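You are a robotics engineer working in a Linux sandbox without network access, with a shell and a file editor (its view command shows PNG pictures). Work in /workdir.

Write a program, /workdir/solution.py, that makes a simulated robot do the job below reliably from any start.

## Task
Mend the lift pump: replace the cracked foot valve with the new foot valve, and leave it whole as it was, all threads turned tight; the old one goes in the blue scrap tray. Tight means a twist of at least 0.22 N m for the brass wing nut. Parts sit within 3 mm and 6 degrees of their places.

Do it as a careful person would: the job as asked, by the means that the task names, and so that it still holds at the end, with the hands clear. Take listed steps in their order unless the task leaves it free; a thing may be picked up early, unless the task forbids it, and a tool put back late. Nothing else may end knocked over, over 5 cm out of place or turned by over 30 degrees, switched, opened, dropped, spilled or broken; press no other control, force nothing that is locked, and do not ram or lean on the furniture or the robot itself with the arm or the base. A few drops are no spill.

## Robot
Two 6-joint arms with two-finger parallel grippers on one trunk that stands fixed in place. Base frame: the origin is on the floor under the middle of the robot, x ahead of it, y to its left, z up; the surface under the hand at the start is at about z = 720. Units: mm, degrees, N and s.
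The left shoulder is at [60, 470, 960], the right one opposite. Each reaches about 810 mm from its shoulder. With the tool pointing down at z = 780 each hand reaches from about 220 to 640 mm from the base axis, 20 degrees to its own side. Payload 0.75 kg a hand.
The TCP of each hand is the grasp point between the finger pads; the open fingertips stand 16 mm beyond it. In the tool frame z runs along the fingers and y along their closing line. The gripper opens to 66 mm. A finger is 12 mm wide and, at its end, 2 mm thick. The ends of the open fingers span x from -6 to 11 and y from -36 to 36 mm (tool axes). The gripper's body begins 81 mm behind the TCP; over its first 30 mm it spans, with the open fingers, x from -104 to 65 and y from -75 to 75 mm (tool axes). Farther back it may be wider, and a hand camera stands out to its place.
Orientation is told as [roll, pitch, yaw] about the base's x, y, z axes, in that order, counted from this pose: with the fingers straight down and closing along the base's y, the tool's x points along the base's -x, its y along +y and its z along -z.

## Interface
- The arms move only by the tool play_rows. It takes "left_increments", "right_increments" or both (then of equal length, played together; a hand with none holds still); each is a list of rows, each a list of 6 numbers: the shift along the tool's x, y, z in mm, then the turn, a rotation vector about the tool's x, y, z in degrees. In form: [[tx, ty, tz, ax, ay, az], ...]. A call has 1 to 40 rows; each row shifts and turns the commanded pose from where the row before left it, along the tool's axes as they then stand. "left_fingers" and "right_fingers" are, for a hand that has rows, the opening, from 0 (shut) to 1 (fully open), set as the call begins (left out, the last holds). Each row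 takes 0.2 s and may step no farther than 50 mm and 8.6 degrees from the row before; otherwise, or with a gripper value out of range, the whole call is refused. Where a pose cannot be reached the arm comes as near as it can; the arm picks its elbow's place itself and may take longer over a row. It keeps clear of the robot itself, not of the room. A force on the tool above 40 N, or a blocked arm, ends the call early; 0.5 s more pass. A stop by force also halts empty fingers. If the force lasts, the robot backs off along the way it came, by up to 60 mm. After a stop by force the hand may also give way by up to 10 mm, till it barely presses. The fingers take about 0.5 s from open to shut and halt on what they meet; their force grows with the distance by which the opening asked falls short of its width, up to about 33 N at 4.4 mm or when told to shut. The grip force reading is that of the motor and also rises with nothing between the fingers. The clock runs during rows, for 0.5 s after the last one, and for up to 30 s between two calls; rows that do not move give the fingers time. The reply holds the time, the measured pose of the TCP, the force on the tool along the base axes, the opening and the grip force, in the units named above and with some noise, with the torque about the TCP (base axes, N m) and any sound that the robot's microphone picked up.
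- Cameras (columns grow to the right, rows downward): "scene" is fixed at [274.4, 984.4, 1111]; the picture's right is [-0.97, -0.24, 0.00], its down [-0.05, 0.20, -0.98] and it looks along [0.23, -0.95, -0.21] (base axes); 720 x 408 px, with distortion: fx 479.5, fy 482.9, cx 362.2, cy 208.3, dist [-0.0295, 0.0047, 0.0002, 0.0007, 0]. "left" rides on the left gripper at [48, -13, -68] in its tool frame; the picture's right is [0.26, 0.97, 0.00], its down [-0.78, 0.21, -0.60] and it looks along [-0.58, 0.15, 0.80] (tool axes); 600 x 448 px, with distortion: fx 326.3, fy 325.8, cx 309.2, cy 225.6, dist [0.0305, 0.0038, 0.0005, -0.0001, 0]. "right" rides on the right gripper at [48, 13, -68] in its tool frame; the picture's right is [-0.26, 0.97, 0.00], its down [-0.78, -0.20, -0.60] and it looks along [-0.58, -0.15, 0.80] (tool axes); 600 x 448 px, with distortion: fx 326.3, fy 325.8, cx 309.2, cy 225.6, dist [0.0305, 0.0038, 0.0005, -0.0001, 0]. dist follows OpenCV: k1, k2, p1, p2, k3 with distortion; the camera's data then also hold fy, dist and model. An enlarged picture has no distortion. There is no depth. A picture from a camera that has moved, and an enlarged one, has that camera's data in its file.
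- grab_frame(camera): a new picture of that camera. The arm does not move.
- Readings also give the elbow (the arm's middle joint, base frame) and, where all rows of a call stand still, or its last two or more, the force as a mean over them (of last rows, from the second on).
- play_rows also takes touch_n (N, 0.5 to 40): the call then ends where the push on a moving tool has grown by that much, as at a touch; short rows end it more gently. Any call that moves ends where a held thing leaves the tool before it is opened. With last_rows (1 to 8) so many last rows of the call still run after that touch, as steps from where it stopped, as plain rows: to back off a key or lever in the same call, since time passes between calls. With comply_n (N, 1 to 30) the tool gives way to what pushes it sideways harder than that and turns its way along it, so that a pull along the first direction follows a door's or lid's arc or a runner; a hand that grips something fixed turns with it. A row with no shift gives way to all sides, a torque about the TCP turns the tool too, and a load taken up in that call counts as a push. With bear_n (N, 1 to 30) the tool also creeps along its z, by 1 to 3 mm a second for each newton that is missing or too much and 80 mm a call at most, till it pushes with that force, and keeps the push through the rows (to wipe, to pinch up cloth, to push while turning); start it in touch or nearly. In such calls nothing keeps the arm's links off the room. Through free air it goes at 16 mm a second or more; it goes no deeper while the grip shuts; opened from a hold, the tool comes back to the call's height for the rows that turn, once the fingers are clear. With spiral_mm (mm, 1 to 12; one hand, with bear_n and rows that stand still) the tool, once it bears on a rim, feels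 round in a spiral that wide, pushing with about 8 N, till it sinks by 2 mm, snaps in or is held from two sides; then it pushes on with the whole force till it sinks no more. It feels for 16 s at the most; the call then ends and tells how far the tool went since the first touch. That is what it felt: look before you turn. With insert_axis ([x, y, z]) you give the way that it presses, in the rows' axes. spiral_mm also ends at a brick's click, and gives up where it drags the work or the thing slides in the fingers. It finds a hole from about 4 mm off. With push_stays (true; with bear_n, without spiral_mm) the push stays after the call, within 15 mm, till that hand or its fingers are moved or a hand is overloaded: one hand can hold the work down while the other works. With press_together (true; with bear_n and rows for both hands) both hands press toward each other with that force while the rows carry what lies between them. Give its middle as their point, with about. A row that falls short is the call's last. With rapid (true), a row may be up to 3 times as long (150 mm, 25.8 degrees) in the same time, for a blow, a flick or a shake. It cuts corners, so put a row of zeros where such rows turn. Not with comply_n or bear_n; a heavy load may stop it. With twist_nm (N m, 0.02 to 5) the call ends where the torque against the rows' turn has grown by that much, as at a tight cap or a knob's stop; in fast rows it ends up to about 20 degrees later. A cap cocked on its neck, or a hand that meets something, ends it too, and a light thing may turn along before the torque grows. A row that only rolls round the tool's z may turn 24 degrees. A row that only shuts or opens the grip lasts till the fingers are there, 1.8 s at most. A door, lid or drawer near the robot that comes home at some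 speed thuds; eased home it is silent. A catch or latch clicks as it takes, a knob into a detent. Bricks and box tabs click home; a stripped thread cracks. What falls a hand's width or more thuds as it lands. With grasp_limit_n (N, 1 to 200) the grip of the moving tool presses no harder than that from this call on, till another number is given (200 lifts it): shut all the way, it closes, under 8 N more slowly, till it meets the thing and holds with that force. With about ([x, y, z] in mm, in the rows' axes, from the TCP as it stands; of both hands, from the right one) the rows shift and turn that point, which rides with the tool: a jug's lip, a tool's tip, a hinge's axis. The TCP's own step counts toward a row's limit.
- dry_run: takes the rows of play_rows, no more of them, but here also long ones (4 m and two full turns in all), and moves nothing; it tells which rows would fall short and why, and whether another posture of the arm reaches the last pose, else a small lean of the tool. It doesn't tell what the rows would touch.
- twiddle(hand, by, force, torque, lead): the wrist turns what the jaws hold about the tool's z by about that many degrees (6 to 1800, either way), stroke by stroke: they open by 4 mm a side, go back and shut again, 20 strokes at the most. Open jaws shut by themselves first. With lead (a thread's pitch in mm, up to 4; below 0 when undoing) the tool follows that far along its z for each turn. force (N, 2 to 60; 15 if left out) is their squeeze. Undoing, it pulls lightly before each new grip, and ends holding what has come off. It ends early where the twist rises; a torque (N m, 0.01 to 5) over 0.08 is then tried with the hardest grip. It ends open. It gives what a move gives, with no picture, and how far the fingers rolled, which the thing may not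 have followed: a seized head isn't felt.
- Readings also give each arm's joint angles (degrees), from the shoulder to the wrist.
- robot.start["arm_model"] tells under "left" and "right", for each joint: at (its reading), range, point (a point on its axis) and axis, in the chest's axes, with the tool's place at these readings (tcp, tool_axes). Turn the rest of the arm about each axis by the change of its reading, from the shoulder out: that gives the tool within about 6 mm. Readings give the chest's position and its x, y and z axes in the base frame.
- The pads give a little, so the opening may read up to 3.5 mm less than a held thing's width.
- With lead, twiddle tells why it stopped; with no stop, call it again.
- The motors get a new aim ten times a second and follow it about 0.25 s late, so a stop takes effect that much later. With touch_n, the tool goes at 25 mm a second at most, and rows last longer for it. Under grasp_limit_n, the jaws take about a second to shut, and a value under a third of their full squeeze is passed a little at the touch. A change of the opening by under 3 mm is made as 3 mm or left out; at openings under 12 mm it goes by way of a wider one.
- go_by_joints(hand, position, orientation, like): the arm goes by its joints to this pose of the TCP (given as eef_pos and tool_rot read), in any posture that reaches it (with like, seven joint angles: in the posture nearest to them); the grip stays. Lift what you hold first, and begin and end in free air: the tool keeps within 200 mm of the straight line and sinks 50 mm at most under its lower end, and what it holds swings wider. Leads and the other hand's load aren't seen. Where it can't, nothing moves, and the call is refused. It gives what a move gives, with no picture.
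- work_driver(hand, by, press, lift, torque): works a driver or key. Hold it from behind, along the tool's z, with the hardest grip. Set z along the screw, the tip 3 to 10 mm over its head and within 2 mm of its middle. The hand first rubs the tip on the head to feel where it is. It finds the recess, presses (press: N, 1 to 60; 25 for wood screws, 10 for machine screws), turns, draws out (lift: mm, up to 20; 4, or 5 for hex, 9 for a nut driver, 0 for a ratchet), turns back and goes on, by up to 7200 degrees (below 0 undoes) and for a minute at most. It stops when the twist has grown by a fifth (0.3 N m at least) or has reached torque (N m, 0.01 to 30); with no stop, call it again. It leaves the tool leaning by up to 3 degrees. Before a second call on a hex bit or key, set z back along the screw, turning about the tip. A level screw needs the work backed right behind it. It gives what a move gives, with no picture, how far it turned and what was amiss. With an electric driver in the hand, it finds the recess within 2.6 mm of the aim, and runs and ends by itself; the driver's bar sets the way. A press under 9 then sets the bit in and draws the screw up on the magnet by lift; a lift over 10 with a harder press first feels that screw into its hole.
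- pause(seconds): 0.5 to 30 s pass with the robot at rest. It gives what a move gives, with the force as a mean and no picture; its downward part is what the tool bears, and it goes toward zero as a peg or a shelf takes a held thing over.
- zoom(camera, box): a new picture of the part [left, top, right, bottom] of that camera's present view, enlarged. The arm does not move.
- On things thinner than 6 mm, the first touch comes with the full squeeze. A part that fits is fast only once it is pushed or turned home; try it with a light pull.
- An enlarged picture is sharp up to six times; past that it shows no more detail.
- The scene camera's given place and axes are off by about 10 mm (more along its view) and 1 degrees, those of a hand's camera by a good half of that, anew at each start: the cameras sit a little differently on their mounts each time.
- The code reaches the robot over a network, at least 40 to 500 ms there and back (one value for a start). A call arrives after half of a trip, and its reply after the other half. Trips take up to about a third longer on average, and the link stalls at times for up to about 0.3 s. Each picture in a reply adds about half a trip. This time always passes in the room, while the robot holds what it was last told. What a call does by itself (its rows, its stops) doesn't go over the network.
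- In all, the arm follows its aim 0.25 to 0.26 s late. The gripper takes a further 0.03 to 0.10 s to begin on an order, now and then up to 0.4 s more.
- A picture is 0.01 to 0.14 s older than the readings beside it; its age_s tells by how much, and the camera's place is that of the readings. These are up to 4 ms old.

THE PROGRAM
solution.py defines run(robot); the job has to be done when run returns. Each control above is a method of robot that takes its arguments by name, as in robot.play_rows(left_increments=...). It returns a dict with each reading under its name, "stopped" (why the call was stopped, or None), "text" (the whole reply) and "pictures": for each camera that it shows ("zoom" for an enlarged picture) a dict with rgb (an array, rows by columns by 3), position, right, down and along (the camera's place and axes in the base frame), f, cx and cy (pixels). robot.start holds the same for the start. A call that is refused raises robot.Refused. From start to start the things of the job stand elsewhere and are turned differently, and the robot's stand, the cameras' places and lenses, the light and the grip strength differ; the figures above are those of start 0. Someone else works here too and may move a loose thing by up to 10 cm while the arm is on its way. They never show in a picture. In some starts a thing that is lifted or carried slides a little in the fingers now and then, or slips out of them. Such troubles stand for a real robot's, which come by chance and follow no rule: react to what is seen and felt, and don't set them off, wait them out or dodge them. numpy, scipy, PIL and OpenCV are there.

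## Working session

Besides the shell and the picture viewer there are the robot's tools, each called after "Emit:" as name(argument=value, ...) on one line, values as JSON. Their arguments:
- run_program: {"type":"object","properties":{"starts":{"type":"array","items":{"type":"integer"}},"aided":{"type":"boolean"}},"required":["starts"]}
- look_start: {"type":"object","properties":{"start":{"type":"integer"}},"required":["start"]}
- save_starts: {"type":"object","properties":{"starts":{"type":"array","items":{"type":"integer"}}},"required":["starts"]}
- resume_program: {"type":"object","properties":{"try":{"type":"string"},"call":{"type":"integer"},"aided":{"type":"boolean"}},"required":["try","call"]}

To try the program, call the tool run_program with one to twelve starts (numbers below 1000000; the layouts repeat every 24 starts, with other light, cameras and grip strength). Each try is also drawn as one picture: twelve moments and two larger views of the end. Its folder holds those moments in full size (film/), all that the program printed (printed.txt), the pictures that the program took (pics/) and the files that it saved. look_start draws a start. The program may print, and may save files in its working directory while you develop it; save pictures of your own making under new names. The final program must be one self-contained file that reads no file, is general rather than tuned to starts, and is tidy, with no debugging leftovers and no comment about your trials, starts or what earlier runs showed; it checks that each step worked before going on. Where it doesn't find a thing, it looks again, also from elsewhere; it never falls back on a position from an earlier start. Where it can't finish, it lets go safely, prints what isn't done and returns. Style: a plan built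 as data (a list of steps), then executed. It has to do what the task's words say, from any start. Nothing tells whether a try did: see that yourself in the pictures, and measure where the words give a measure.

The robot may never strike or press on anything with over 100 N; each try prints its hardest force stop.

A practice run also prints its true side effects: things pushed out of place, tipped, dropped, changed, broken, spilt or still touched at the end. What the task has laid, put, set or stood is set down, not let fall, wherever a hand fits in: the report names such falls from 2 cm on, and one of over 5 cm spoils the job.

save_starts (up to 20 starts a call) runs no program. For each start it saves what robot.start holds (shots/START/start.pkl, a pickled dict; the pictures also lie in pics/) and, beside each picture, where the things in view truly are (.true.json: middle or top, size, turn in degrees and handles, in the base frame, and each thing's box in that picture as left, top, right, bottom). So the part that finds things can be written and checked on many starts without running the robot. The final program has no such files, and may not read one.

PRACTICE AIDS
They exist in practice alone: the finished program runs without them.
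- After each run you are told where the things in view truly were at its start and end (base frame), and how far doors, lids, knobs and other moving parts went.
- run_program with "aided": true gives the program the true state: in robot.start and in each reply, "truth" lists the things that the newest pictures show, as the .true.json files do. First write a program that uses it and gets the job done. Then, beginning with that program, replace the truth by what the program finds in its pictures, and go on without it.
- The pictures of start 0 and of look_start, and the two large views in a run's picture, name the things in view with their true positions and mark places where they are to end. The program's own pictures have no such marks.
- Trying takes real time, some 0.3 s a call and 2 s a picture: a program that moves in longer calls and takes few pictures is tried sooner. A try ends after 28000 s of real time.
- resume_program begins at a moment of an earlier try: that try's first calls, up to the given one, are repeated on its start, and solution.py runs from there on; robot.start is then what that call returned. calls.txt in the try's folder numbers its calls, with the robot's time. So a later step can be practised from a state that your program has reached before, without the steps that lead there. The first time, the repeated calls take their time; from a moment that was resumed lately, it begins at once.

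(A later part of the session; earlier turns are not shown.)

```bash
cd /workdir; ls; wc -l src/*.py dev.py e1.py x1.py; cat runs/008_start0/log.txt; ls runs/008_start0
```

```text
base.py
cams0.pkl
dev.py
dimfit.py
e1.py
kin.py
model.py
mont.py
pics
runs
shots
solution.py
src
start0
t1.py
t2.py
t3.py
t4.py
t5.py
t6.py
tab.py
v
vis.py
x1.py
  149 src/a_geom.py
   74 src/b_model.py
  156 src/c_view.py
  221 src/d_arm.py
   79 src/e_work.py
   40 dev.py
   20 e1.py
   24 x1.py
  763 total
[[  0.25  -0.77  -0.58  46.12]
 [  0.97   0.2    0.15 -12.36]
 [ -0.    -0.6    0.8  -67.74]
 [  0.     0.     0.     1.  ]] [0.21 0.16 0.14 0.11 0.13 0.05]
[4] view tool [-120.82   -0.57  249.51] yaw 0.26 tilt [ 0.09 -0.02] lag [ 0.2   0.1  -0.38  0.14 -0.41 -0.1 ] F [-7.5  5.6 -2.2] Tz -0.08 w 66.1 0.1
[5] look  cam corr [-2.11 -3.72 -0.42 -2.45  0.84  1.29] {'head': (81, 68), 'knob': (58, 43), 'left nut': (47, 35), 'right nut': (56, 36), 'barrel': (20, 14), 'base': (273, 237)}
        head [ -0.03   0.03 139.98   0.     0.03   0.1 ]
        knob [  0.29   0.01 174.05   0.01   0.04  -0.01]
        left nut [  0.08  52.06 152.02   0.02   0.01  -0.13]
        right nut [  0.02 -52.12 152.01   0.    -0.01   0.1 ]
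        barrel [-0.14  0.08 39.99 -0.01 -0.03  0.07]
[6] view tool [-59.21   2.16 240.59] yaw -0.14 tilt [-0.08  0.12] lag [-0.19  0.01 -0.11  0.22 -0.34 -0.23] F [-10.7   4.5  -3.3] Tz 0.11 w 66.1 0.1
[7] look  cam corr [-0.95  0.47  0.02  0.03 -0.02 -0.01] {'head': (74, 63), 'knob': (62, 62), 'left nut': (50, 43), 'right nut': (33, 26), 'barrel': (20, 14), 'base': (234, 195)}
        head [ -0.06   0.04 139.95  -0.     0.04   0.13]
        knob [  0.42   0.05 174.12   0.03   0.07  -0.06]
        left nut [  0.    52.3  152.01   0.01  -0.01  -1.19]
        right nut [  0.18 -52.44 152.03  -0.    -0.02   1.  ]
        barrel [-0.31  0.16 39.99 -0.04 -0.08  0.44]
[8] view tool [  0.02  59.53 239.99] yaw -89.97 tilt [-0.07  0.17] lag [-0.36 -0.11  0.07  0.11 -0.47 -0.45] F [-14.4   2.2  -3.3] Tz 0.1 w 66.1 0.0
[9] look  cam corr [ 1.05 -0.71 -0.53 -0.25 -0.3  -0.24] {'head': (64, 56), 'knob': (62, 62), 'left nut': (65, 58), 'right nut': (21, 13), 'barrel': (31, 12), 'base': (187, 162)}
        head [ -0.02  -0.03 139.94   0.02   0.04  -0.55]
        knob [ -0.09  -0.46 174.21   0.07   0.02  -0.13]
        left nut [ -0.11  52.41 152.    -0.01  -0.04  -0.04]
        right nut [ -0.01 -52.46 152.03  -0.    -0.04   1.07]
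        barrel [-0.21 -0.11 40.02  0.02 -0.03  2.27]
[10] view tool [  0.72 -61.03 240.16] yaw 89.72 tilt [-0.05 -0.11] lag [ 0.31 -0.67  1.16  0.19 -0.97  0.42] F [-17.1   9.   -5.3] Tz -0.04 w 66.1 0.0
[11] look  cam corr [ 0.47 -1.18  0.34 -0.28  0.13  0.16] {'head': (66, 62), 'knob': (64, 63), 'left nut': (16, 11), 'right nut': (60, 54), 'barrel': (38, 25), 'base': (184, 177)}
        head [  0.06   0.08 139.94  -0.01   0.02  -0.61]
        knob [ -0.23   0.29 174.32   0.01  -0.    -0.11]
        left nut [ -0.16  52.33 151.98  -0.01  -0.04   0.17]
        right nut [ -0.14 -52.08 152.06   0.    -0.06   0.59]
        barrel [ 0.01  0.24 40.05 -0.06  0.04  0.11]
[12] view tool [ -0.09   1.29 233.59] yaw -0.08 tilt [0.27 0.08] lag [-0.28 -1.54  0.87  0.15 -0.42 -0.09] F [18.1 -6.7  2.5] Tz 0.03 w 66.1 0.1
[13] look  cam corr [ 0.02  0.27 -0.1   0.01 -0.09 -0.03] {'head': (81, 50), 'knob': (81, 80), 'left nut': (65, 44), 'right nut': (77, 53), 'barrel': (1, 0), 'base': (94, 83)}
        head [  0.02   0.12 139.92  -0.02   0.01  -0.02]
        knob [  0.19   0.16 174.33   0.01   0.02  -0.16]
        left nut [ -0.02  52.37 151.98   0.    -0.06   0.18]
        right nut [  0.08 -52.14 152.07   0.01  -0.11  -0.32]
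        barrel [ 0.01  0.13 40.05 -0.03  0.04  0.73]
[-4.81 -7.81  0.73  0.15 -0.09 -0.6  -0.03  0.06 -2.43 -0.67  0.54 -0.03  0.01 -0.    0.04 -0.17 -0.01 -0.14 -0.03 -0.02  0.05 -0.01 -0.1  -0.   -0.11  0.03]
[14] settle tool [  3.85  -0.45 217.64] yaw 0.18 tilt [ 0.18 -0.02] lag [-0.01 -0.17  0.99  0.39 -0.35  0.24] F [-0.6  0.4  1.9] Tz -0.04 w 66.1 0.0
[15] settle tool [  3.1   -0.48 220.52] yaw 0.16 tilt [-0.04 -0.03] lag [-0.34 -0.86  0.44  0.21 -0.49 -0.51] F [-10.2   3.3  -4.3] Tz 0.08 w 66.1 0.1
[16] settle tool [  4.16  -0.37 218.64] yaw -0.31 tilt [ 0.25 -0.04] lag [-0.36 -0.86  1.39  0.19 -0.62 -0.18] F [ 6.6 -2.9  2.7] Tz 0.0 w 66.1 0.1
[17] settle tool [  1.26  -1.15 218.61] yaw -0.03 tilt [-0.55 -0.23] lag [-0.07 -0.85  1.4   0.01 -0.77  0.34] F [-1.  -0.5 -0.2] Tz -0.1 w 66.1 0.0
[18] settle tool [  5.43   0.41 217.37] yaw 0.08 tilt [0.45 0.02] lag [-0.31 -0.24  0.88  0.04 -0.55  0.01] F [-2.8  0.1  1.9] Tz -0.02 w 66.1 0.1
[19] settle tool [  1.49   1.17 218.69] yaw 0.05 tilt [-0.66  0.28] lag [ 0.37 -1.72  1.12  0.27 -1.16  0.02] F [-5.   2.5 -4.7] Tz 0.06 w 66.1 0.1
[20] look  cam corr [-0.06 -0.19  0.09 -0.01 -0.02  0.  ] {'head': (83, 56), 'knob': (92, 90), 'left nut': (71, 49), 'right nut': (86, 58), 'barrel': (2, 2), 'base': (95, 83)}
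        head [  0.08   0.03 139.94  -0.03  -0.    -0.02]
        knob [  0.23   0.14 174.38  -0.     0.02  -0.12]
        left nut [  0.1   52.49 151.98  -0.01  -0.06  -0.16]
        right nut [  0.15 -52.09 152.07  -0.01  -0.16  -0.2 ]
        barrel [ 0.01 -0.01 40.05 -0.    0.04  1.5 ]
[21] down tool [  4.62  -0.42 191.54] yaw 0.02 tilt [ 0.32 -0.15] lag [ 0.04 -0.27  1.3   0.11 -0.9   0.03] F [ 1.7 -0.5  2.7] Tz 0.04 w 50.0 0.1
[22] settle tool [  3.06   0.13 192.23] yaw -0.03 tilt [-0.13  0.09] lag [ 0.02 -1.    0.39  0.18 -0.81  0.04] F [-7.   2.4 -4.3] Tz 0.01 w 50.0 0.1
[23] settle tool [  3.4    0.03 189.73] yaw -0.06 tilt [0.04 0.  ] lag [ 0.03 -0.98  0.92  0.28 -0.68  0.09] F [ 2.7 -1.1 -1.2] Tz -0.04 w 50.0 0.0
[24] settle tool [  2.6   -0.09 189.8 ] yaw 0.23 tilt [-0.2  -0.09] lag [ 0.05 -0.97 -0.42  0.   -0.12  0.13] F [ 1.1  0.1 -3.5] Tz -0.08 w 50.0 0.1
[25] settle tool [  3.74  -0.31 192.33] yaw 0.02 tilt [ 0.08 -0.09] lag [ 0.03 -0.97 -0.28 -0.02 -0.13 -0.43] F [-4.5  2.4 -3.7] Tz 0.07 w 50.0 0.0
[26] grip tool [  3.3   -0.28 192.43] yaw -0.48 tilt [-0.05 -0.06] lag [ 0.02 -0.98 -0.24 -0.03 -0.29  0.06] F [-4.   0.5 -0.3] Tz 0.09 w 34.3 33.4
[27] look grip cam corr [0.19 0.21 0.27 0.01 0.03 0.03] {'head': (91, 61), 'knob': (111, 96), 'left nut': (83, 53), 'right nut': (105, 71), 'barrel': (2, 2), 'base': (97, 72)}
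        head [  0.07  -0.06 139.95  -0.    -0.01   0.01]
        knob [ -0.15  -0.12 174.49  -0.01   0.01  -0.05]
        left nut [  0.1   52.43 151.97  -0.01  -0.09  -0.82]
        right nut [  0.13 -52.13 152.07  -0.06  -0.18   0.72]
        barrel [ 0.01 -0.03 40.05  0.    0.04  1.61]
calls.txt
ck_knobgrip.pkl
f0005_.png
f0007_.png
f0009_.png
f0011_.png
f0013_.png
f0020_.png
f0027_grip.png
film
film.png
log.txt
pics
printed.txt
rec0005.pkl
rec0007.pkl
rec0009.pkl
rec0011.pkl
rec0013.pkl
rec0020.pkl
rec0027.pkl
solution.py
z0028_grip.png
```

```bash
cd /workdir; cat src/a_geom.py src/b_model.py
```

```text
import cv2
import numpy as np
from scipy.spatial import ConvexHull
from scipy.spatial.transform import Rotation as Rot

# ---------------------------------------------------------------- poses (4 x 4; mm and degrees)

DOWN = np.diag([-1.0, 1.0, -1.0, 1.0])


def pose(shift=(0, 0, 0), turn=(0, 0, 0)):
    T = np.eye(4)
    T[:3, :3] = Rot.from_rotvec(turn, degrees=True).as_matrix()
    T[:3, 3] = shift
    return T


def nudge(x):
    return pose(x[:3], x[3:6])


def upright(x, y, z, yaw=0.0):
    return pose((x, y, z), (0, 0, yaw))


def inv(T):
    out = np.eye(4)
    out[:3, :3] = T[:3, :3].T
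    out[:3, 3] = -T[:3, :3].T @ T[:3, 3]
    return out


def apply(T, points):
    return np.asarray(points, float) @ T[:3, :3].T + T[:3, 3]


def turn_of(T):
    return Rot.from_matrix(T[:3, :3]).as_rotvec(degrees=True)


def six(T):
    return np.r_[T[:3, 3], turn_of(T)]


def yaw_of(T):
    """Heading of the y axis, counted from the world's y; good for parts and for the tool."""
    return np.degrees(np.arctan2(-T[0, 1], T[1, 1]))


def lean_of(T):
    return np.degrees(np.arccos(min(1.0, abs(T[2, 2]))))


def wrap(angle, period=360.0):
    return (angle + period / 2) % period - period / 2


def shifted(T, shift):
    return pose(shift) @ T


def norm(v):
    return np.linalg.norm(v, axis=-1)


def ramp(x, low, high):
    return np.clip((x - low) / (high - low), 0, 1)


# ---------------------------------------------------------------- shapes

NONE, WOOD, GREEN, BRASS, RED, STEEL, LEATHER, BLUE, DARK, PAPER = range(10)


class Hull:
    """A convex lump of one paint. One painted NONE is a hole in the other lumps of its part."""

    def __init__(self, points, paint, traced=True):
        self.points, self.paint, self.traced = np.asarray(points, float), paint, traced
        hull = ConvexHull(self.points)
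        planes, face = np.unique(np.round(hull.equations, 5) + 0.0, axis=0, return_inverse=True)
        self.normals, self.offsets = planes[:, :3], -planes[:, 3]
        self.middle = (self.points.min(0) + self.points.max(0)) / 2
        self.radius = norm(self.points - self.middle).max()
        edges = np.array([(*np.delete(hull.simplices[i], k), face[i], face[j])
                          for i, near in enumerate(hull.neighbors) for k, j in enumerate(near) if j > i])
        bend = np.sum(self.normals[edges[:, 2]] * self.normals[edges[:, 3]], 1)
        self.edges, self.sharp = edges[bend < 0.99999], bend[bend < 0.99999] < 0.8

    def span(self, eye, rays):
        """Distances at which unit rays from the eye enter and leave."""
        enter, leave = np.full(len(rays), np.inf), np.full(len(rays), -np.inf)
        to = self.middle - eye
        near = np.nonzero(to @ to - (rays @ to) ** 2 < self.radius ** 2)[0]
        slope = rays[near] @ self.normals.T
        t = (self.offsets - self.normals @ eye) / np.where(np.abs(slope) < 1e-12, 1e-12, slope)
        enter[near] = np.where(slope < 0, t, 0).max(1, initial=0)
        leave[near] = np.where(slope >= 0, t, 1e9).min(1, initial=1e9)
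        return enter, leave

    def outline(self, eye):
        """The edges that can show as lines from the eye, as pairs of point numbers."""
        front = (self.normals @ eye > self.offsets)[self.edges[:, 2:]]
        shown = (front[:, 0] != front[:, 1]) | (self.sharp & (front[:, 0] | (self.paint == NONE)))
        return self.edges[shown, :2]


def ring(r, z, at=(0, 0), n=48):
    a = np.arange(n) * 2 * np.pi / n
    r *= 2 / (1 + np.cos(np.pi / n))
    return np.c_[at[0] + r * np.cos(a), at[1] + r * np.sin(a), np.full(n, z)]


def turned(profile, paint, at=(0, 0), n=48, traced=True):
    return Hull(np.vstack([ring(r, z, at, n) for r, z in profile]), paint, traced)


def drum(r, z0, z1, paint, at=(0, 0), n=48, traced=True):
    return turned([(r, z0), (r, z1)], paint, at, n, traced)


def prism(corners, z0, z1, paint, traced=True):
    return Hull([(x, y, z) for x, y in corners for z in (z0, z1)], paint, traced)


def rounded(half_x, half_y, r, z):
    return np.vstack([ring(r, z, (sx * (half_x - r), sy * (half_y - r)), 16) for sx in (1, -1) for sy in (1, -1)])


def pipe(a, b, r, paint, traced=True):
    R = Rot.align_vectors([np.subtract(b, a)], [[0, 0, 1]])[0].as_matrix()
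    return Hull(np.vstack([ring(r, 0, n=24) @ R.T + end for end in (a, b)]), paint, traced)


def cast(bodies, rays):
    """Depth, paint and body number of the first hit of each ray; bodies are (hulls, pose in the camera)."""
    depth, paint, who = np.full(len(rays), np.inf), np.zeros(len(rays), int), np.full(len(rays), -1)
    for i, (hulls, T) in enumerate(bodies):
        eye, local = inv(T)[:3, 3], rays @ T[:3, :3]
        holes = [h.span(eye, local) for h in hulls if h.paint == NONE]
        for h in hulls:
            if h.paint == NONE:
                continue
            enter, leave = h.span(eye, local)
            for hole_in, hole_out in holes + holes[-2::-1]:
                enter = np.where((hole_in <= enter + 0.05) & (enter < hole_out), hole_out, enter)
            hit = (enter < leave - 0.05) & (enter < depth)
            depth[hit], paint[hit], who[hit] = enter[hit], h.paint, i
    return depth, paint, who


# ---------------------------------------------------------------- the pump's parts
# The world frame is the pump's: origin on the table under its axis, the spout toward -x, the tie rods on y.
# A part's own origin is the middle of its underside.

TABLE_Z = 720.0
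ROD_Y, ROD_TOP = 52.0, 161.5
SIDES = (1, -1)
DIMS = dict(px=65, py=100, ph=20, pc=1.5, fr=37.9, fz=49, seat_r=28.8, seat_z=36, lx0=-62.8, lx1=-40.7, ly0=-50.2, ly1=10, rodz=161.5,
            br=27.9, bore=23, sz=68, sx=50, sx2=69, sz2=56, sr=9, hr=28.9, er=12.9, gr=12.9, gz=23, gh=6, eh=5, web0=25, web1=10,
            kr=17.9, knr=11.9, kz0=16, kz1=19.5, kz2=31.2, ktr=10.6, nr=9.5, nz=12.3, nh=4, wt=2.5, w1=13, w2=20, w3=22, wz3=20, w4=18, wz4=8,
            vr=27, vz=4, vb=11, pr=22.5, pz=14, prod=5, tx=50, ty=65, tr=14, tw=3, tz=28, tb=3)


def make_shapes(d):
    g = type("d", (), d)
    valve = [drum(g.vr, 0, g.vz, LEATHER), turned([(g.vb, g.vz), (g.vb, 21.5), (g.vb - 1.5, 23)], BRASS, n=32)]
    wing = [(8, 2), (8, 12), (g.w1, 25), (g.w2, 25), (g.w3, g.wz3), (g.w4, g.wz4), (12, 2)]
    nut = [drum(g.nr, 0, g.nz, BRASS, n=32), drum(g.nh, 0, g.nz, NONE, n=24),
           *[Hull([(x, s * y, z) for x in (-g.wt, g.wt) for y, z in wing], BRASS) for s in SIDES]]
    return {
        "base": [Hull([(sx * (g.px - c), sy * (g.py - c), z) for sx in SIDES for sy in SIDES
                       for c, z in ((0, 0), (0, g.ph - g.pc), (g.pc, g.ph))], WOOD),
                 prism([(g.lx0, g.ly0), (g.lx1, g.ly0), (g.lx1, g.ly1), (g.lx0, g.ly1)], g.ph - 1, g.ph + 0.1, PAPER),
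                 drum(g.fr, g.ph, g.fz, GREEN), drum(g.seat_r, g.seat_z, g.fz, NONE),
                 pipe((35, 0, 30), (85, 0, 30), 7, BRASS, traced=False),
                 *[Hull(np.vstack([ring(9, z, (0, s * ROD_Y), 24) for z in (20, 32)]
                                  + [[(x, s * 28, z) for x in (-22, 22) for z in (20, 32)]]), GREEN, traced=False)
                   for s in SIDES],
                 *[drum(4, 32, g.rodz, STEEL, (0, s * ROD_Y), 24) for s in SIDES]],
        "old valve": valve,
        "new valve": valve,
        "barrel": [drum(g.br, 0, 100, GREEN), drum(g.bore, 0, 100, NONE),
                   pipe((-26, 0, g.sz), (-g.sx, 0, g.sz), g.sr, GREEN),
                   pipe((-g.sx + 2, 0, g.sz), (-g.sx2, 0, g.sz2), g.sr, GREEN)],
        "plunger": [drum(g.pr, 0, g.pz, LEATHER), drum(g.prod, g.pz, 131, STEEL, n=24)],
        "head": [drum(g.hr, 0, 12, GREEN), *[drum(g.er, 0, 12, GREEN, (0, s * ROD_Y), 32) for s in SIDES],
                 prism([(-g.web1, -52), (g.web1, -52), (g.web0, 0), (g.web1, 52), (-g.web1, 52), (-g.web0, 0)], 0, 12, GREEN),
                 drum(g.gr, 12, g.gz, BRASS, n=32), drum(g.gh, 0, g.gz, NONE, n=24),
                 *[drum(g.eh, 0, 12, NONE, (0, s * ROD_Y), 24) for s in SIDES]],
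        "left nut": nut,
        "right nut": nut,
        "knob": [drum(g.knr, 0, g.kz0, RED),
                 turned([(g.knr, g.kz0), (g.kr, g.kz1), (g.kr, g.kz2), (g.ktr, 37)], RED)],
        "tray": [Hull(np.vstack([rounded(g.tx - g.tb, g.ty - g.tb, g.tr - g.tb, 0), rounded(g.tx, g.ty, g.tr, 4), rounded(g.tx, g.ty, g.tr, g.tz)]), BLUE)],
    }


SHAPES = make_shapes(DIMS)
SEATS = {"old valve": upright(0, 0, 36), "new valve": upright(0, 0, 36), "barrel": upright(0, 0, 40),
         "plunger": upright(0, 0, 59), "head": upright(0, 0, 140), "left nut": upright(0, ROD_Y, 152),
         "right nut": upright(0, -ROD_Y, 152), "knob": upright(0, 0, 174)}

# The fingertips stand 16 mm beyond the TCP, and their middle lies a little toward the camera.
TIP = np.array([3.5, 0.0, 16.0])
FULL_OPENING = 66.0


def finger_shape(side):
    def section(up):
        return [(x, side * y, 16 - up) for x in (-1.44 - 0.37 * up, 8.46 + 0.2 * up)
                for y in (-0.2 + 0.1 * up, 1.6 + 0.43 * up)]
    knuckle = [(14 + 15 * np.cos(a), side * y, -47 + 15 * np.sin(a))
               for a in np.arange(12) * np.pi / 6 for y in (8, 25)]
    return [Hull(section(0) + section(48), DARK),
            Hull(knuckle + section(48) + [(-30, side * 8, -55), (-30, side * 28, -55)], DARK, traced=False)]


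FINGERS = {side: finger_shape(side) for side in SIDES}


def finger_bodies(mount, opening):
    return [(FINGERS[s], inv(mount) @ pose((0, s * opening / 2, 0))) for s in SIDES]
```

```bash
cd /workdir; cat src/c_view.py
```

```text
# ---------------------------------------------------------------- pictures

def paint_maps(image):
    """How much each pixel looks like each paint, after taking out the colour cast."""
    log, light = np.log(image + 6), image.mean(2)
    rg, gb = log[..., 0] - log[..., 1], log[..., 1] - log[..., 2]
    pale = (light > np.percentile(light, 60)) & (np.abs(rg) < 0.35) & (np.abs(gb) < 0.35)
    if pale.sum() > 200:
        rg, gb = rg - np.median(rg[pale]), gb - np.median(gb[pale])
    light = light / np.percentile(light, 85)
    grey = ramp(np.hypot(rg, gb), 0.3, 0.16)
    maps = np.zeros((10, *light.shape), np.float32)
    maps[GREEN] = ramp(rg, -0.12, -0.35) * ramp(gb, -0.12, 0.02)
    maps[BLUE] = ramp(gb, -0.15, -0.4) * ramp(rg, -0.05, -0.25)
    maps[RED] = ramp(rg - gb, 0.3, 0.6) * ramp(rg, 0.25, 0.6)
    maps[BRASS] = ramp(gb, 0.2, 0.5) * ramp(gb - rg, 0.1, 0.35) * ramp(rg, -0.1, 0.05)
    maps[WOOD] = ramp(rg, 0.12, 0.35) * ramp(rg - gb, 0.6, 0.35) * ramp(rg - gb, -0.3, -0.1)
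    maps[LEATHER] = ramp(rg, 0.12, 0.3) * ramp(gb, 0.12, 0.35)
    maps[DARK] = grey * ramp(light, 0.55, 0.4)
    maps[PAPER] = grey * ramp(light, 0.4, 0.6)
    maps[STEEL] = grey
    return maps


class View:
    """A picture without distortion, its paint maps and the camera pose that came with it."""

    def __init__(self, picture):
        self.focal = np.array([picture["f"], picture.get("fy", picture["f"])], float)
        self.centre = np.array([picture["cx"], picture["cy"]], float)
        self.rgb = np.ascontiguousarray(picture["rgb"])
        self.size = np.array(self.rgb.shape[1::-1])
        if picture.get("dist") is not None:
            K = np.vstack([np.c_[np.diag(self.focal), self.centre], [0, 0, 1]])
            grid = cv2.initUndistortRectifyMap(K, np.array(picture["dist"], float), None, K,
                                               self.rgb.shape[1::-1], cv2.CV_32FC1)
            self.rgb = cv2.remap(self.rgb, *grid, cv2.INTER_CUBIC, borderMode=cv2.BORDER_REPLICATE)
        axes = np.array([picture["right"], picture["down"], picture["along"]], float).T
        self.given = pose(picture["position"], Rot.from_matrix(axes).as_rotvec(degrees=True))
        self.image = cv2.GaussianBlur(self.rgb.astype(np.float32), (0, 0), 0.6)
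        self.maps = paint_maps(self.image)

    def project(self, points):
        return points[..., :2] / np.maximum(points[..., 2:], 1) * self.focal + self.centre

    def rays(self, pixels):
        rays = np.c_[(pixels - self.centre) / self.focal, np.ones(len(pixels))]
        return rays / norm(rays)[:, None]

    def inside(self, pixels, margin=5):
        return np.all((pixels > margin) & (pixels < self.size - 1 - margin), -1)


def sample(image, pixels):
    pixels = pixels.astype(np.float32)
    return cv2.remap(image, pixels[..., 0], pixels[..., 1], cv2.INTER_LINEAR, borderMode=cv2.BORDER_REPLICATE)


class Outline:
    """Points along the lines where the first `traced` bodies should show a change of paint."""

    def __init__(self, view, bodies, traced, spacing=4.0):
        found = [np.zeros((0, 7))]
        for i, (hulls, T) in enumerate(bodies[:traced]):
            eye = inv(T)[:3, 3]
            for h in hulls:
                if not h.traced:
                    continue
                a, b = h.points[h.outline(eye).T]
                length = norm(view.project(apply(T, a)) - view.project(apply(T, b))).clip(1e-6, 1500) / spacing
                run = np.r_[0, np.cumsum(length)]
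                at = np.arange(0.5, run[-1])
                k = np.searchsorted(run, at) - 1
                along = (b - a)[k]
                found.append(np.c_[a[k] + along * ((at - run[k]) / length[k])[:, None],
                                   along / norm(along)[:, None], np.full(len(k), i)])
        found = np.vstack(found)
        self.points, self.who = found[:, :3], found[:, 6].astype(int)
        seen = self.placed(bodies)
        pixels = view.project(seen)
        across = (view.project(self.placed(bodies, 0.1 * found[:, 3:6])) - pixels)[:, ::-1] * [1, -1]
        across /= norm(across)[:, None] + 1e-9
        k = np.nonzero((seen[:, 2] > 15) & view.inside(pixels))[0]
        probes = np.vstack([pixels[k] + d * across[k] for d in (0, -0.4, 0.4, -2, 2)])
        depth, paint, _ = (a.reshape(5, -1) for a in cast(bodies, view.rays(probes)))
        far = norm(seen[k])
        clear = ((depth[0] > far - 0.6) & (depth[1:3].min(0) < far + 4)
                 & (paint[1] != paint[2]) & (paint[1] == paint[3]) & (paint[2] == paint[4]))
        k = k[clear]
        self.points, self.who, self.pixels, self.across = self.points[k], self.who[k], pixels[k], across[k]
        self.before, self.after = paint[1][clear], paint[2][clear]
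        self.view, self.targets, self.matched = view, self.pixels, np.zeros(len(k), bool)

    def placed(self, bodies, offset=0.0):
        T = np.array([T for _, T in bodies])[self.who]
        return np.einsum("nij,nj->ni", T[:, :3, :3], self.points + offset) + T[:, :3, 3]

    def match(self, reach):
        """Seeks, across each line, the place where the picture shows the expected change."""
        t = np.arange(-reach - 3, reach + 3.01, 0.5)
        path = self.pixels[:, None] + t[None, :, None] * self.across[:, None]
        likeness = np.zeros(path.shape[:2], np.float32)
        for paint in set(self.before) | set(self.after):
            sign = (self.before == paint) * 1.0 - (self.after == paint)
            likeness += sign[:, None] * sample(self.view.maps[paint], path) * (0.3 if paint == STEEL else 1.0)
        n = len(t) - 12
        change = sum(likeness[:, 6 - j:6 - j + n] - likeness[:, 6 + j:6 + j + n] for j in range(2, 7)) / 5
        colour = sample(self.view.image, path)
        step = norm(colour[:, 7:7 + n] - colour[:, 5:5 + n])
        peak = np.zeros(step.shape, bool)
        peak[:, 1:-1] = (step[:, 1:-1] >= step[:, :-2]) & (step[:, 1:-1] > step[:, 2:])
        merit = peak * change.clip(0, 1) * np.sqrt(step) * np.exp(-0.5 * (t[6:-6] / reach) ** 2)
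        i, j = np.arange(len(step)), merit.argmax(1).clip(1, n - 2)
        left, top, right = step[i, j - 1], step[i, j], step[i, j + 1]
        offset = t[6 + j] + 0.25 * np.clip((left - right) / np.minimum(left - 2 * top + right, -1e-3), -1, 1)
        self.targets = self.pixels + offset[:, None] * self.across
        self.matched = peak[i, j] & (change[i, j] > 0.25) & (top > 4)

    def misses(self, bodies):
        return np.sum((self.view.project(self.placed(bodies)) - self.targets) * self.across, 1)


class Fit:
    """Moves bodies till their outlines lie on the picture's.

    place(x) gives the bodies for the unknowns x, which are scaled so that each is 0 +- 1 beforehand.
    """

    def __init__(self, view, place, traced, x, reaches):
        self.x, self.cov = np.array(x, float), np.eye(len(x))
        for reach in reaches:
            self.outline = line = Outline(view, place(self.x), traced, 4.0 if reach < 10 else 6.0)
            if len(line.who) < 8:
                break
            line.match(reach)
            miss = line.misses(place(self.x))
            J = np.array([line.misses(place(self.x + d)) - miss for d in np.eye(len(x)) * 1e-3]).T * 1e3
            move = np.zeros(len(x))
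            for scale in reach * np.array([0.6, 0.45, 0.35, 0.25]):
                weight = line.matched / (1 + ((miss + J @ move) / scale) ** 2) / max(1.5, scale) ** 2
                self.cov = np.linalg.inv(J.T @ (J * weight[:, None]) + np.eye(len(x)))
                move = -self.cov @ (J.T @ (weight * miss) + self.x)
            self.x = self.x + move
        self.bodies = place(self.x)
        self.hits = line.matched & (np.abs(line.misses(self.bodies)) < 1.3)

    def count(self, body=None):
        """How many of a body's points were looked for, and how many were found."""
        own = np.ones(len(self.hits), bool) if body is None else self.outline.who == body
        return int(own.sum()), int(self.hits[own].sum())

    def share(self, body=None):
        sought, found = self.count(body)
        return found / (sought + 5)
```

```bash
cd /workdir; cat src/d_arm.py src/e_work.py
```

```text
# ---------------------------------------------------------------- the arm

class Trouble(Exception):
    """A step did not work."""


class Chain:
    """The arm's six joints as the robot describes them."""
    USED = [0, 1, 3, 4, 5, 6]

    def __init__(self, start, hand):
        model, chest = start["arm_model"][hand], np.array(start["chest position"], float)
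        self.zero = np.array(model["at"])[self.USED]
        self.points = np.array(model["point"])[self.USED] + chest
        self.axes = np.array(model["axis"])[self.USED]
        self.axes /= norm(self.axes)[:, None]
        self.tool = pose(model["tcp"] + chest, Rot.from_matrix(np.array(model["tool_axes"]).T).as_rotvec(degrees=True))

    def forward(self, q):
        """The tool's pose and how it moves with each joint, per degree."""
        T, points, axes = np.eye(4), [], []
        turns = Rot.from_rotvec(self.axes * (q - self.zero)[:, None], degrees=True).as_matrix()
        for point, axis, R in zip(self.points, self.axes, turns):
            points.append(apply(T, point))
            axes.append(T[:3, :3] @ axis)
            joint = np.eye(4)
            joint[:3, :3], joint[:3, 3] = R, point - R @ point
            T = T @ joint
        T = T @ self.tool
        return T, np.vstack([np.radians(np.cross(axes, T[:3, 3] - points)).T, np.transpose(axes)])

    def inverse(self, goal, q):
        for _ in range(20):
            T, J = self.forward(q)
            step = np.linalg.solve(J.T @ J + 1e-4 * np.eye(6), J.T @ gap(T, goal))
            q = q + step / max(1.0, np.abs(step).max() / 20)
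            if np.abs(step).max() < 1e-3:
                break
        return q


def gap(T, goal):
    return np.r_[goal[:3, 3] - T[:3, 3], turn_of(goal @ inv(T))]


class Calibration:
    """A Kalman filter for where the hand and its camera truly are, given the joint readings."""
    STAND, ZEROS, SAG, MOUNT, LOCAL = slice(0, 6), slice(6, 11), slice(11, 14), slice(14, 20), slice(20, 26)
    LOCAL_SPREAD = np.array([0.6, 0.6, 0.6, 0.2, 0.2, 0.2])

    def __init__(self, chain, pump, mount, mount_cov):
        self.chain, self.stand0, self.mount0 = chain, inv(pump), mount
        self.x = np.zeros(26)
        self.cov = np.diag(np.r_[25, 25, 4, 0.3, 0.3, 6, 1, 1.5, 2.5, 2.5, 2.5, 0.4, 0.4, 0.4,
                                 np.zeros(6), self.LOCAL_SPREAD] ** 2)
        self.cov[self.MOUNT, self.MOUNT] = mount_cov
        self.last_q = None

    def tool(self, q, x=None):
        x = self.x if x is None else x
        lever = self.chain.forward(q)[1][2, [1, 2, 4]] / 8
        bent = q + np.r_[0, x[self.ZEROS]]
        bent[[1, 2, 4]] += x[self.SAG] * lever
        return nudge(x[self.STAND]) @ self.stand0 @ self.chain.forward(bent)[0] @ nudge(x[self.LOCAL])

    def mount(self, x=None):
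        return self.mount0 @ nudge((self.x if x is None else x)[self.MOUNT])

    def camera(self, q, x=None):
        return self.tool(q, x) @ self.mount(x)

    def joints(self, goal, q):
        """The readings at which the tool will truly be at the goal."""
        for _ in range(3):
            q = self.chain.inverse(self.chain.forward(q)[0] @ inv(self.tool(q)) @ goal, q)
        return q

    def expect(self, q):
        """The camera's pose at these readings, and a root of its covariance."""
        kept = 0.0 if self.last_q is None else np.exp(-0.05 - np.abs(q - self.last_q).max() / 25)
        fade = np.r_[np.ones(20), np.full(6, kept)]
        self.x, self.cov, self.last_q = self.x * fade, self.cov * np.outer(fade, fade), q
        self.cov[self.LOCAL, self.LOCAL] += np.diag(self.LOCAL_SPREAD ** 2) * (1 - kept ** 2)
        camera = self.camera(q)
        self.slopes = np.array([six(inv(camera) @ self.camera(q, self.x + d)) for d in np.eye(26) * 1e-3]).T * 1e3
        self.root = np.linalg.cholesky(self.slopes @ self.cov @ self.slopes.T)
        return camera, self.root

    def learn(self, x, cov):
        """Takes in what a picture said of the pose last expected, in units of that root."""
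        gain = self.cov @ np.linalg.solve(self.root, self.slopes).T
        self.x = self.x + gain @ x
        self.cov = self.cov - gain @ (np.eye(6) - cov) @ gain.T


class Arm:
    """Moves one arm to true poses. Its joints stick within a band, so each is led by that much."""
    BAND = np.array([0.33, 0.72, 0.5, 0.12, 0.2, 0.3])
    DROOP = np.array([0.0, -0.75, 0.4, 0.0, -0.45, 0.0])

    def __init__(self, robot, hand):
        self.robot, self.hand = robot, hand
        self.chain = Chain(robot.start, hand)
        self.calibration = None
        self.read(robot.start)
        self.aim, self.droop = self.q.copy(), self.DROOP.copy()
        self.given_mount = inv(self.chain.forward(self.q)[0]) @ View(robot.start["pictures"][hand]).given

    def read(self, reply):
        self.reply = reply
        T = np.eye(4)
        T[:3, :3] = Rot.from_euler("xyz", self.reading("tool_rot"), degrees=True).as_matrix()
        T = shifted(T @ DOWN, self.reading("eef_pos"))
        q = self.reading("joint angles")[Chain.USED]
        there, J = self.chain.forward(q)
        weight = np.array([0.5, 0.5, 0.5, 0.7, 0.7, 0.7])
        self.q = q + np.linalg.lstsq(np.vstack([J * weight[:, None], np.eye(6)]),
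                                     np.r_[gap(there, T) * weight, np.zeros(6)], rcond=None)[0]

    def reading(self, name):
        return np.array(self.reply[f"{self.hand}_{name}"], float)

    @property
    def opening(self):
        return float(self.reading("grip_width"))

    @property
    def tool(self):
        return self.calibration.tool(self.q)

    def picture(self):
        """A new view of the hand's camera, and the joint readings that go with it."""
        view = View(self.robot.grab_frame(camera=self.hand)["pictures"][self.hand])
        return view, self.chain.inverse(view.given @ inv(self.given_mount), self.q)

    def play(self, aims, opening=None, **options):
        """Plays rows through these joint aims. Gives why it stopped, if it did."""
        if opening is not None:
            options[f"{self.hand}_fingers"] = float(np.clip(opening / FULL_OPENING, 0, 1))
        rows, last, steps = [], self.aim, []
        for aim in aims:
            whole = six(inv(self.chain.forward(last)[0]) @ self.chain.forward(aim)[0])
            most = 23.0 if np.abs(aim - last)[:5].max() < 1e-9 else 8.0
            n = max(1, int(np.ceil(max(norm(whole[:3]) / 45, norm(whole[3:]) / most))))
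            steps += list(np.linspace(last, aim, n + 1)[1:])
            last = aim
        poses = [self.chain.forward(q)[0] for q in [self.aim] + steps]
        rows = [np.round(six(inv(a) @ b), 5).tolist() for a, b in zip(poses, poses[1:])]
        for first in range(0, len(rows), 40):
            self.read(self.robot.play_rows(**{f"{self.hand}_increments": rows[first:first + 40]}, **options))
            self.aim = steps[min(first + 40, len(steps)) - 1]
            if self.reply["stopped"]:
                self.aim = self.q.copy()
                return self.reply["stopped"]
        return None

    def path(self, goals, speed):
        """Joint readings along straight lines through the goals, a row apart, easing in and out."""
        q, T, path = self.q, self.tool, []
        for goal in goals:
            way = gap(T, goal)
            roll = self.roll_for(goal) - q[5]
            spin = wrap(yaw_of(goal) - yaw_of(T))
            spin += 360 * np.round((roll * self.spin_sign - spin) / 360)
            tilt = turn_of(upright(0, 0, 0, -spin) @ goal @ inv(T))
            n = int(np.ceil(max(norm(way[:3]) / (speed * 0.2), abs(spin) / 7, norm(tilt) / 3, 1e-3) * 1.25))
            t = np.arange(1, n + 1) / n
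            for s in t - 0.4 * np.sin(2 * np.pi * t) / (2 * np.pi):
                between = upright(0, 0, 0, spin * s) @ pose(turn=tilt * s) @ T
                between[:3, 3] = T[:3, 3] + way[:3] * s
                q = self.calibration.joints(between, q)
                path.append(q)
            T = goal

    @property
    def spin_sign(self):
        """+1 if the last joint's reading grows as the tool turns left, seen from above."""
        return np.sign(self.chain.forward(self.q)[1][5, 5])

    def roll_for(self, goal):
        """The last joint's reading at a goal, within its range."""
        turned_back = upright(0, 0, 0, yaw_of(self.tool) - yaw_of(goal)) @ goal
        turned_back[:3, 3] = goal[:3, 3]
        q = self.calibration.joints(turned_back, self.q)
        return wrap(q[5] + self.spin_sign * (yaw_of(goal) - yaw_of(self.tool)))

    def lead(self, path):
        """Aims for a path, each joint led by its band in the way it goes, and the ways in which they end."""
        aims, way, anchor = [], np.zeros(6), self.q.copy()
        for k, q in enumerate(path):
            ahead = path[min(k + 1, len(path) - 1)] - anchor
            way = np.where(np.abs(ahead) > 0.04, np.sign(ahead), way)
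            anchor = np.where(np.abs(ahead) > 0.04, q, anchor)
            aims.append(q + self.droop + way * self.BAND)
        return aims, way

    def move(self, *goals, speed=120.0, opening=None, free=True, **options):
        """Goes through the goals. In free air it learns how far the joints hang back."""
        aims, way = self.lead(self.path(goals, speed))
        stopped = self.play(aims + [aims[-1]], opening, **options)
        if free and stopped:
            raise Trouble(f"the arm was stopped: {stopped}")
        if free:
            self.droop += np.abs(way) * 0.75 * (self.aim - self.q - self.droop - way * self.BAND)
        return stopped

    def settle(self, goal, within=0.4, height=1.0, tries=8):
        """Creeps up to a goal in free air till the readings agree with it."""
        for _ in range(tries):
            off = gap(self.tool, goal)
            if norm(off[:2]) < within and abs(off[2]) < height and norm(off[3:]) < 0.5:
                return True
            self.move(goal, speed=60)
        return False

    def grip(self, opening):
        self.play([self.aim] * 3, opening)
        return self.opening


# ---------------------------------------------------------------- knowing where things are

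FIXED = np.zeros(6)
SEATED = np.array([0.7, 0.7, 0.3, 0.3, 0.3, 2.0])
ON_TABLE = np.array([10.0, 10.0, 0.0, 0.0, 0.0, 10.0])
IN_HAND = np.array([2.0, 1.0, 2.0, 2.0, 4.0, 4.0])
NEAR, WIDE = (10, 6, 4, 2.5, 2), (36, 24, 16, 10, 6, 4, 2.5, 2)


def find_mount(views, nominal):
    """Where the camera sits on the hand, from the fingers' outline at several openings."""
    mount, root = nominal, np.diag([5, 5, 9, 0.45, 0.45, 0.45])
    starts = [np.array([x, 0, z, 0, 0, 0]) for x in (0, -1.3, 1.3) for z in (0, -1.2, 1.2)]
    for view, opening in views:
        def place(x):
            return finger_bodies(mount @ nudge(root @ x), opening)
        fit = max((Fit(view, place, 2, x, WIDE) for x in starts), key=lambda f: f.count()[1])
        if fit.share() > 0.6:
            mount, root, starts = mount @ nudge(root @ fit.x), root @ np.linalg.cholesky(fit.cov), starts[:1]
    return mount, root @ root.T


def hand_at(x, y, tip_z, yaw):
    """The tool's pose with the fingers straight down and their tips at this height."""
    return upright(x, y, tip_z + TIP[2], yaw) @ DOWN


class Bench:
    """The arm, and where each part is thought to be: in the world, or in the hand."""

    def __init__(self, robot, hand, pump):
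        self.arm = arm = Arm(robot, hand)
        views = [(View(robot.start["pictures"][hand]), arm.opening)]
        arm.grip(24)
        views.append((arm.picture()[0], arm.opening))
        arm.grip(FULL_OPENING)
        arm.calibration = Calibration(arm.chain, pump, *find_mount(views, arm.given_mount))
        self.places = {name: seat.copy() for name, seat in SEATS.items() if name != "new valve"}
        self.places["base"] = np.eye(4)
        self.held, self.hold = None, None

    def place_of(self, name):
        return self.arm.tool @ self.hold if name == self.held else self.places[name]

    def look(self, loose, reaches=NEAR, shot=None, keep=True):
        """Fits the base and the named parts, each free by its six spreads, to a picture."""
        view, q = shot or self.arm.picture()
        calibration = self.arm.calibration
        camera, root = calibration.expect(q)
        mount = calibration.mount()
        loose = {**loose, "base": FIXED}
        names = list(loose) + [n for n in self.places if n not in loose and n != self.held]
        names += [self.held] if self.held and self.held not in loose else []
        spreads = np.array(list(loose.values()), float)
        fingers = finger_bodies(mount, self.arm.opening)

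        def parts(x):
            moves = np.zeros(spreads.shape)
            moves[spreads > 0] = x[6:] * spreads[spreads > 0]
            out = [self.hold if n == self.held else self.places[n] for n in names]
            return [T @ nudge(m) for T, m in zip(out, moves)] + out[len(moves):]

        def place(x):
            from_world = inv(camera @ nudge(root @ x[:6]))
            return [(SHAPES[n], (inv(mount) if n == self.held else from_world) @ T)
                    for n, T in zip(names, parts(x))] + fingers

        fit = Fit(view, place, len(loose), np.zeros(6 + np.count_nonzero(spreads)), reaches)
        fit.names = names
        if keep:
            calibration.learn(fit.x[:6], fit.cov[:6, :6])
            for name, T in zip(loose, parts(fit.x)):
                if name == self.held:
                    self.hold = T
                else:
                    self.places[name] = T
        return fit
```

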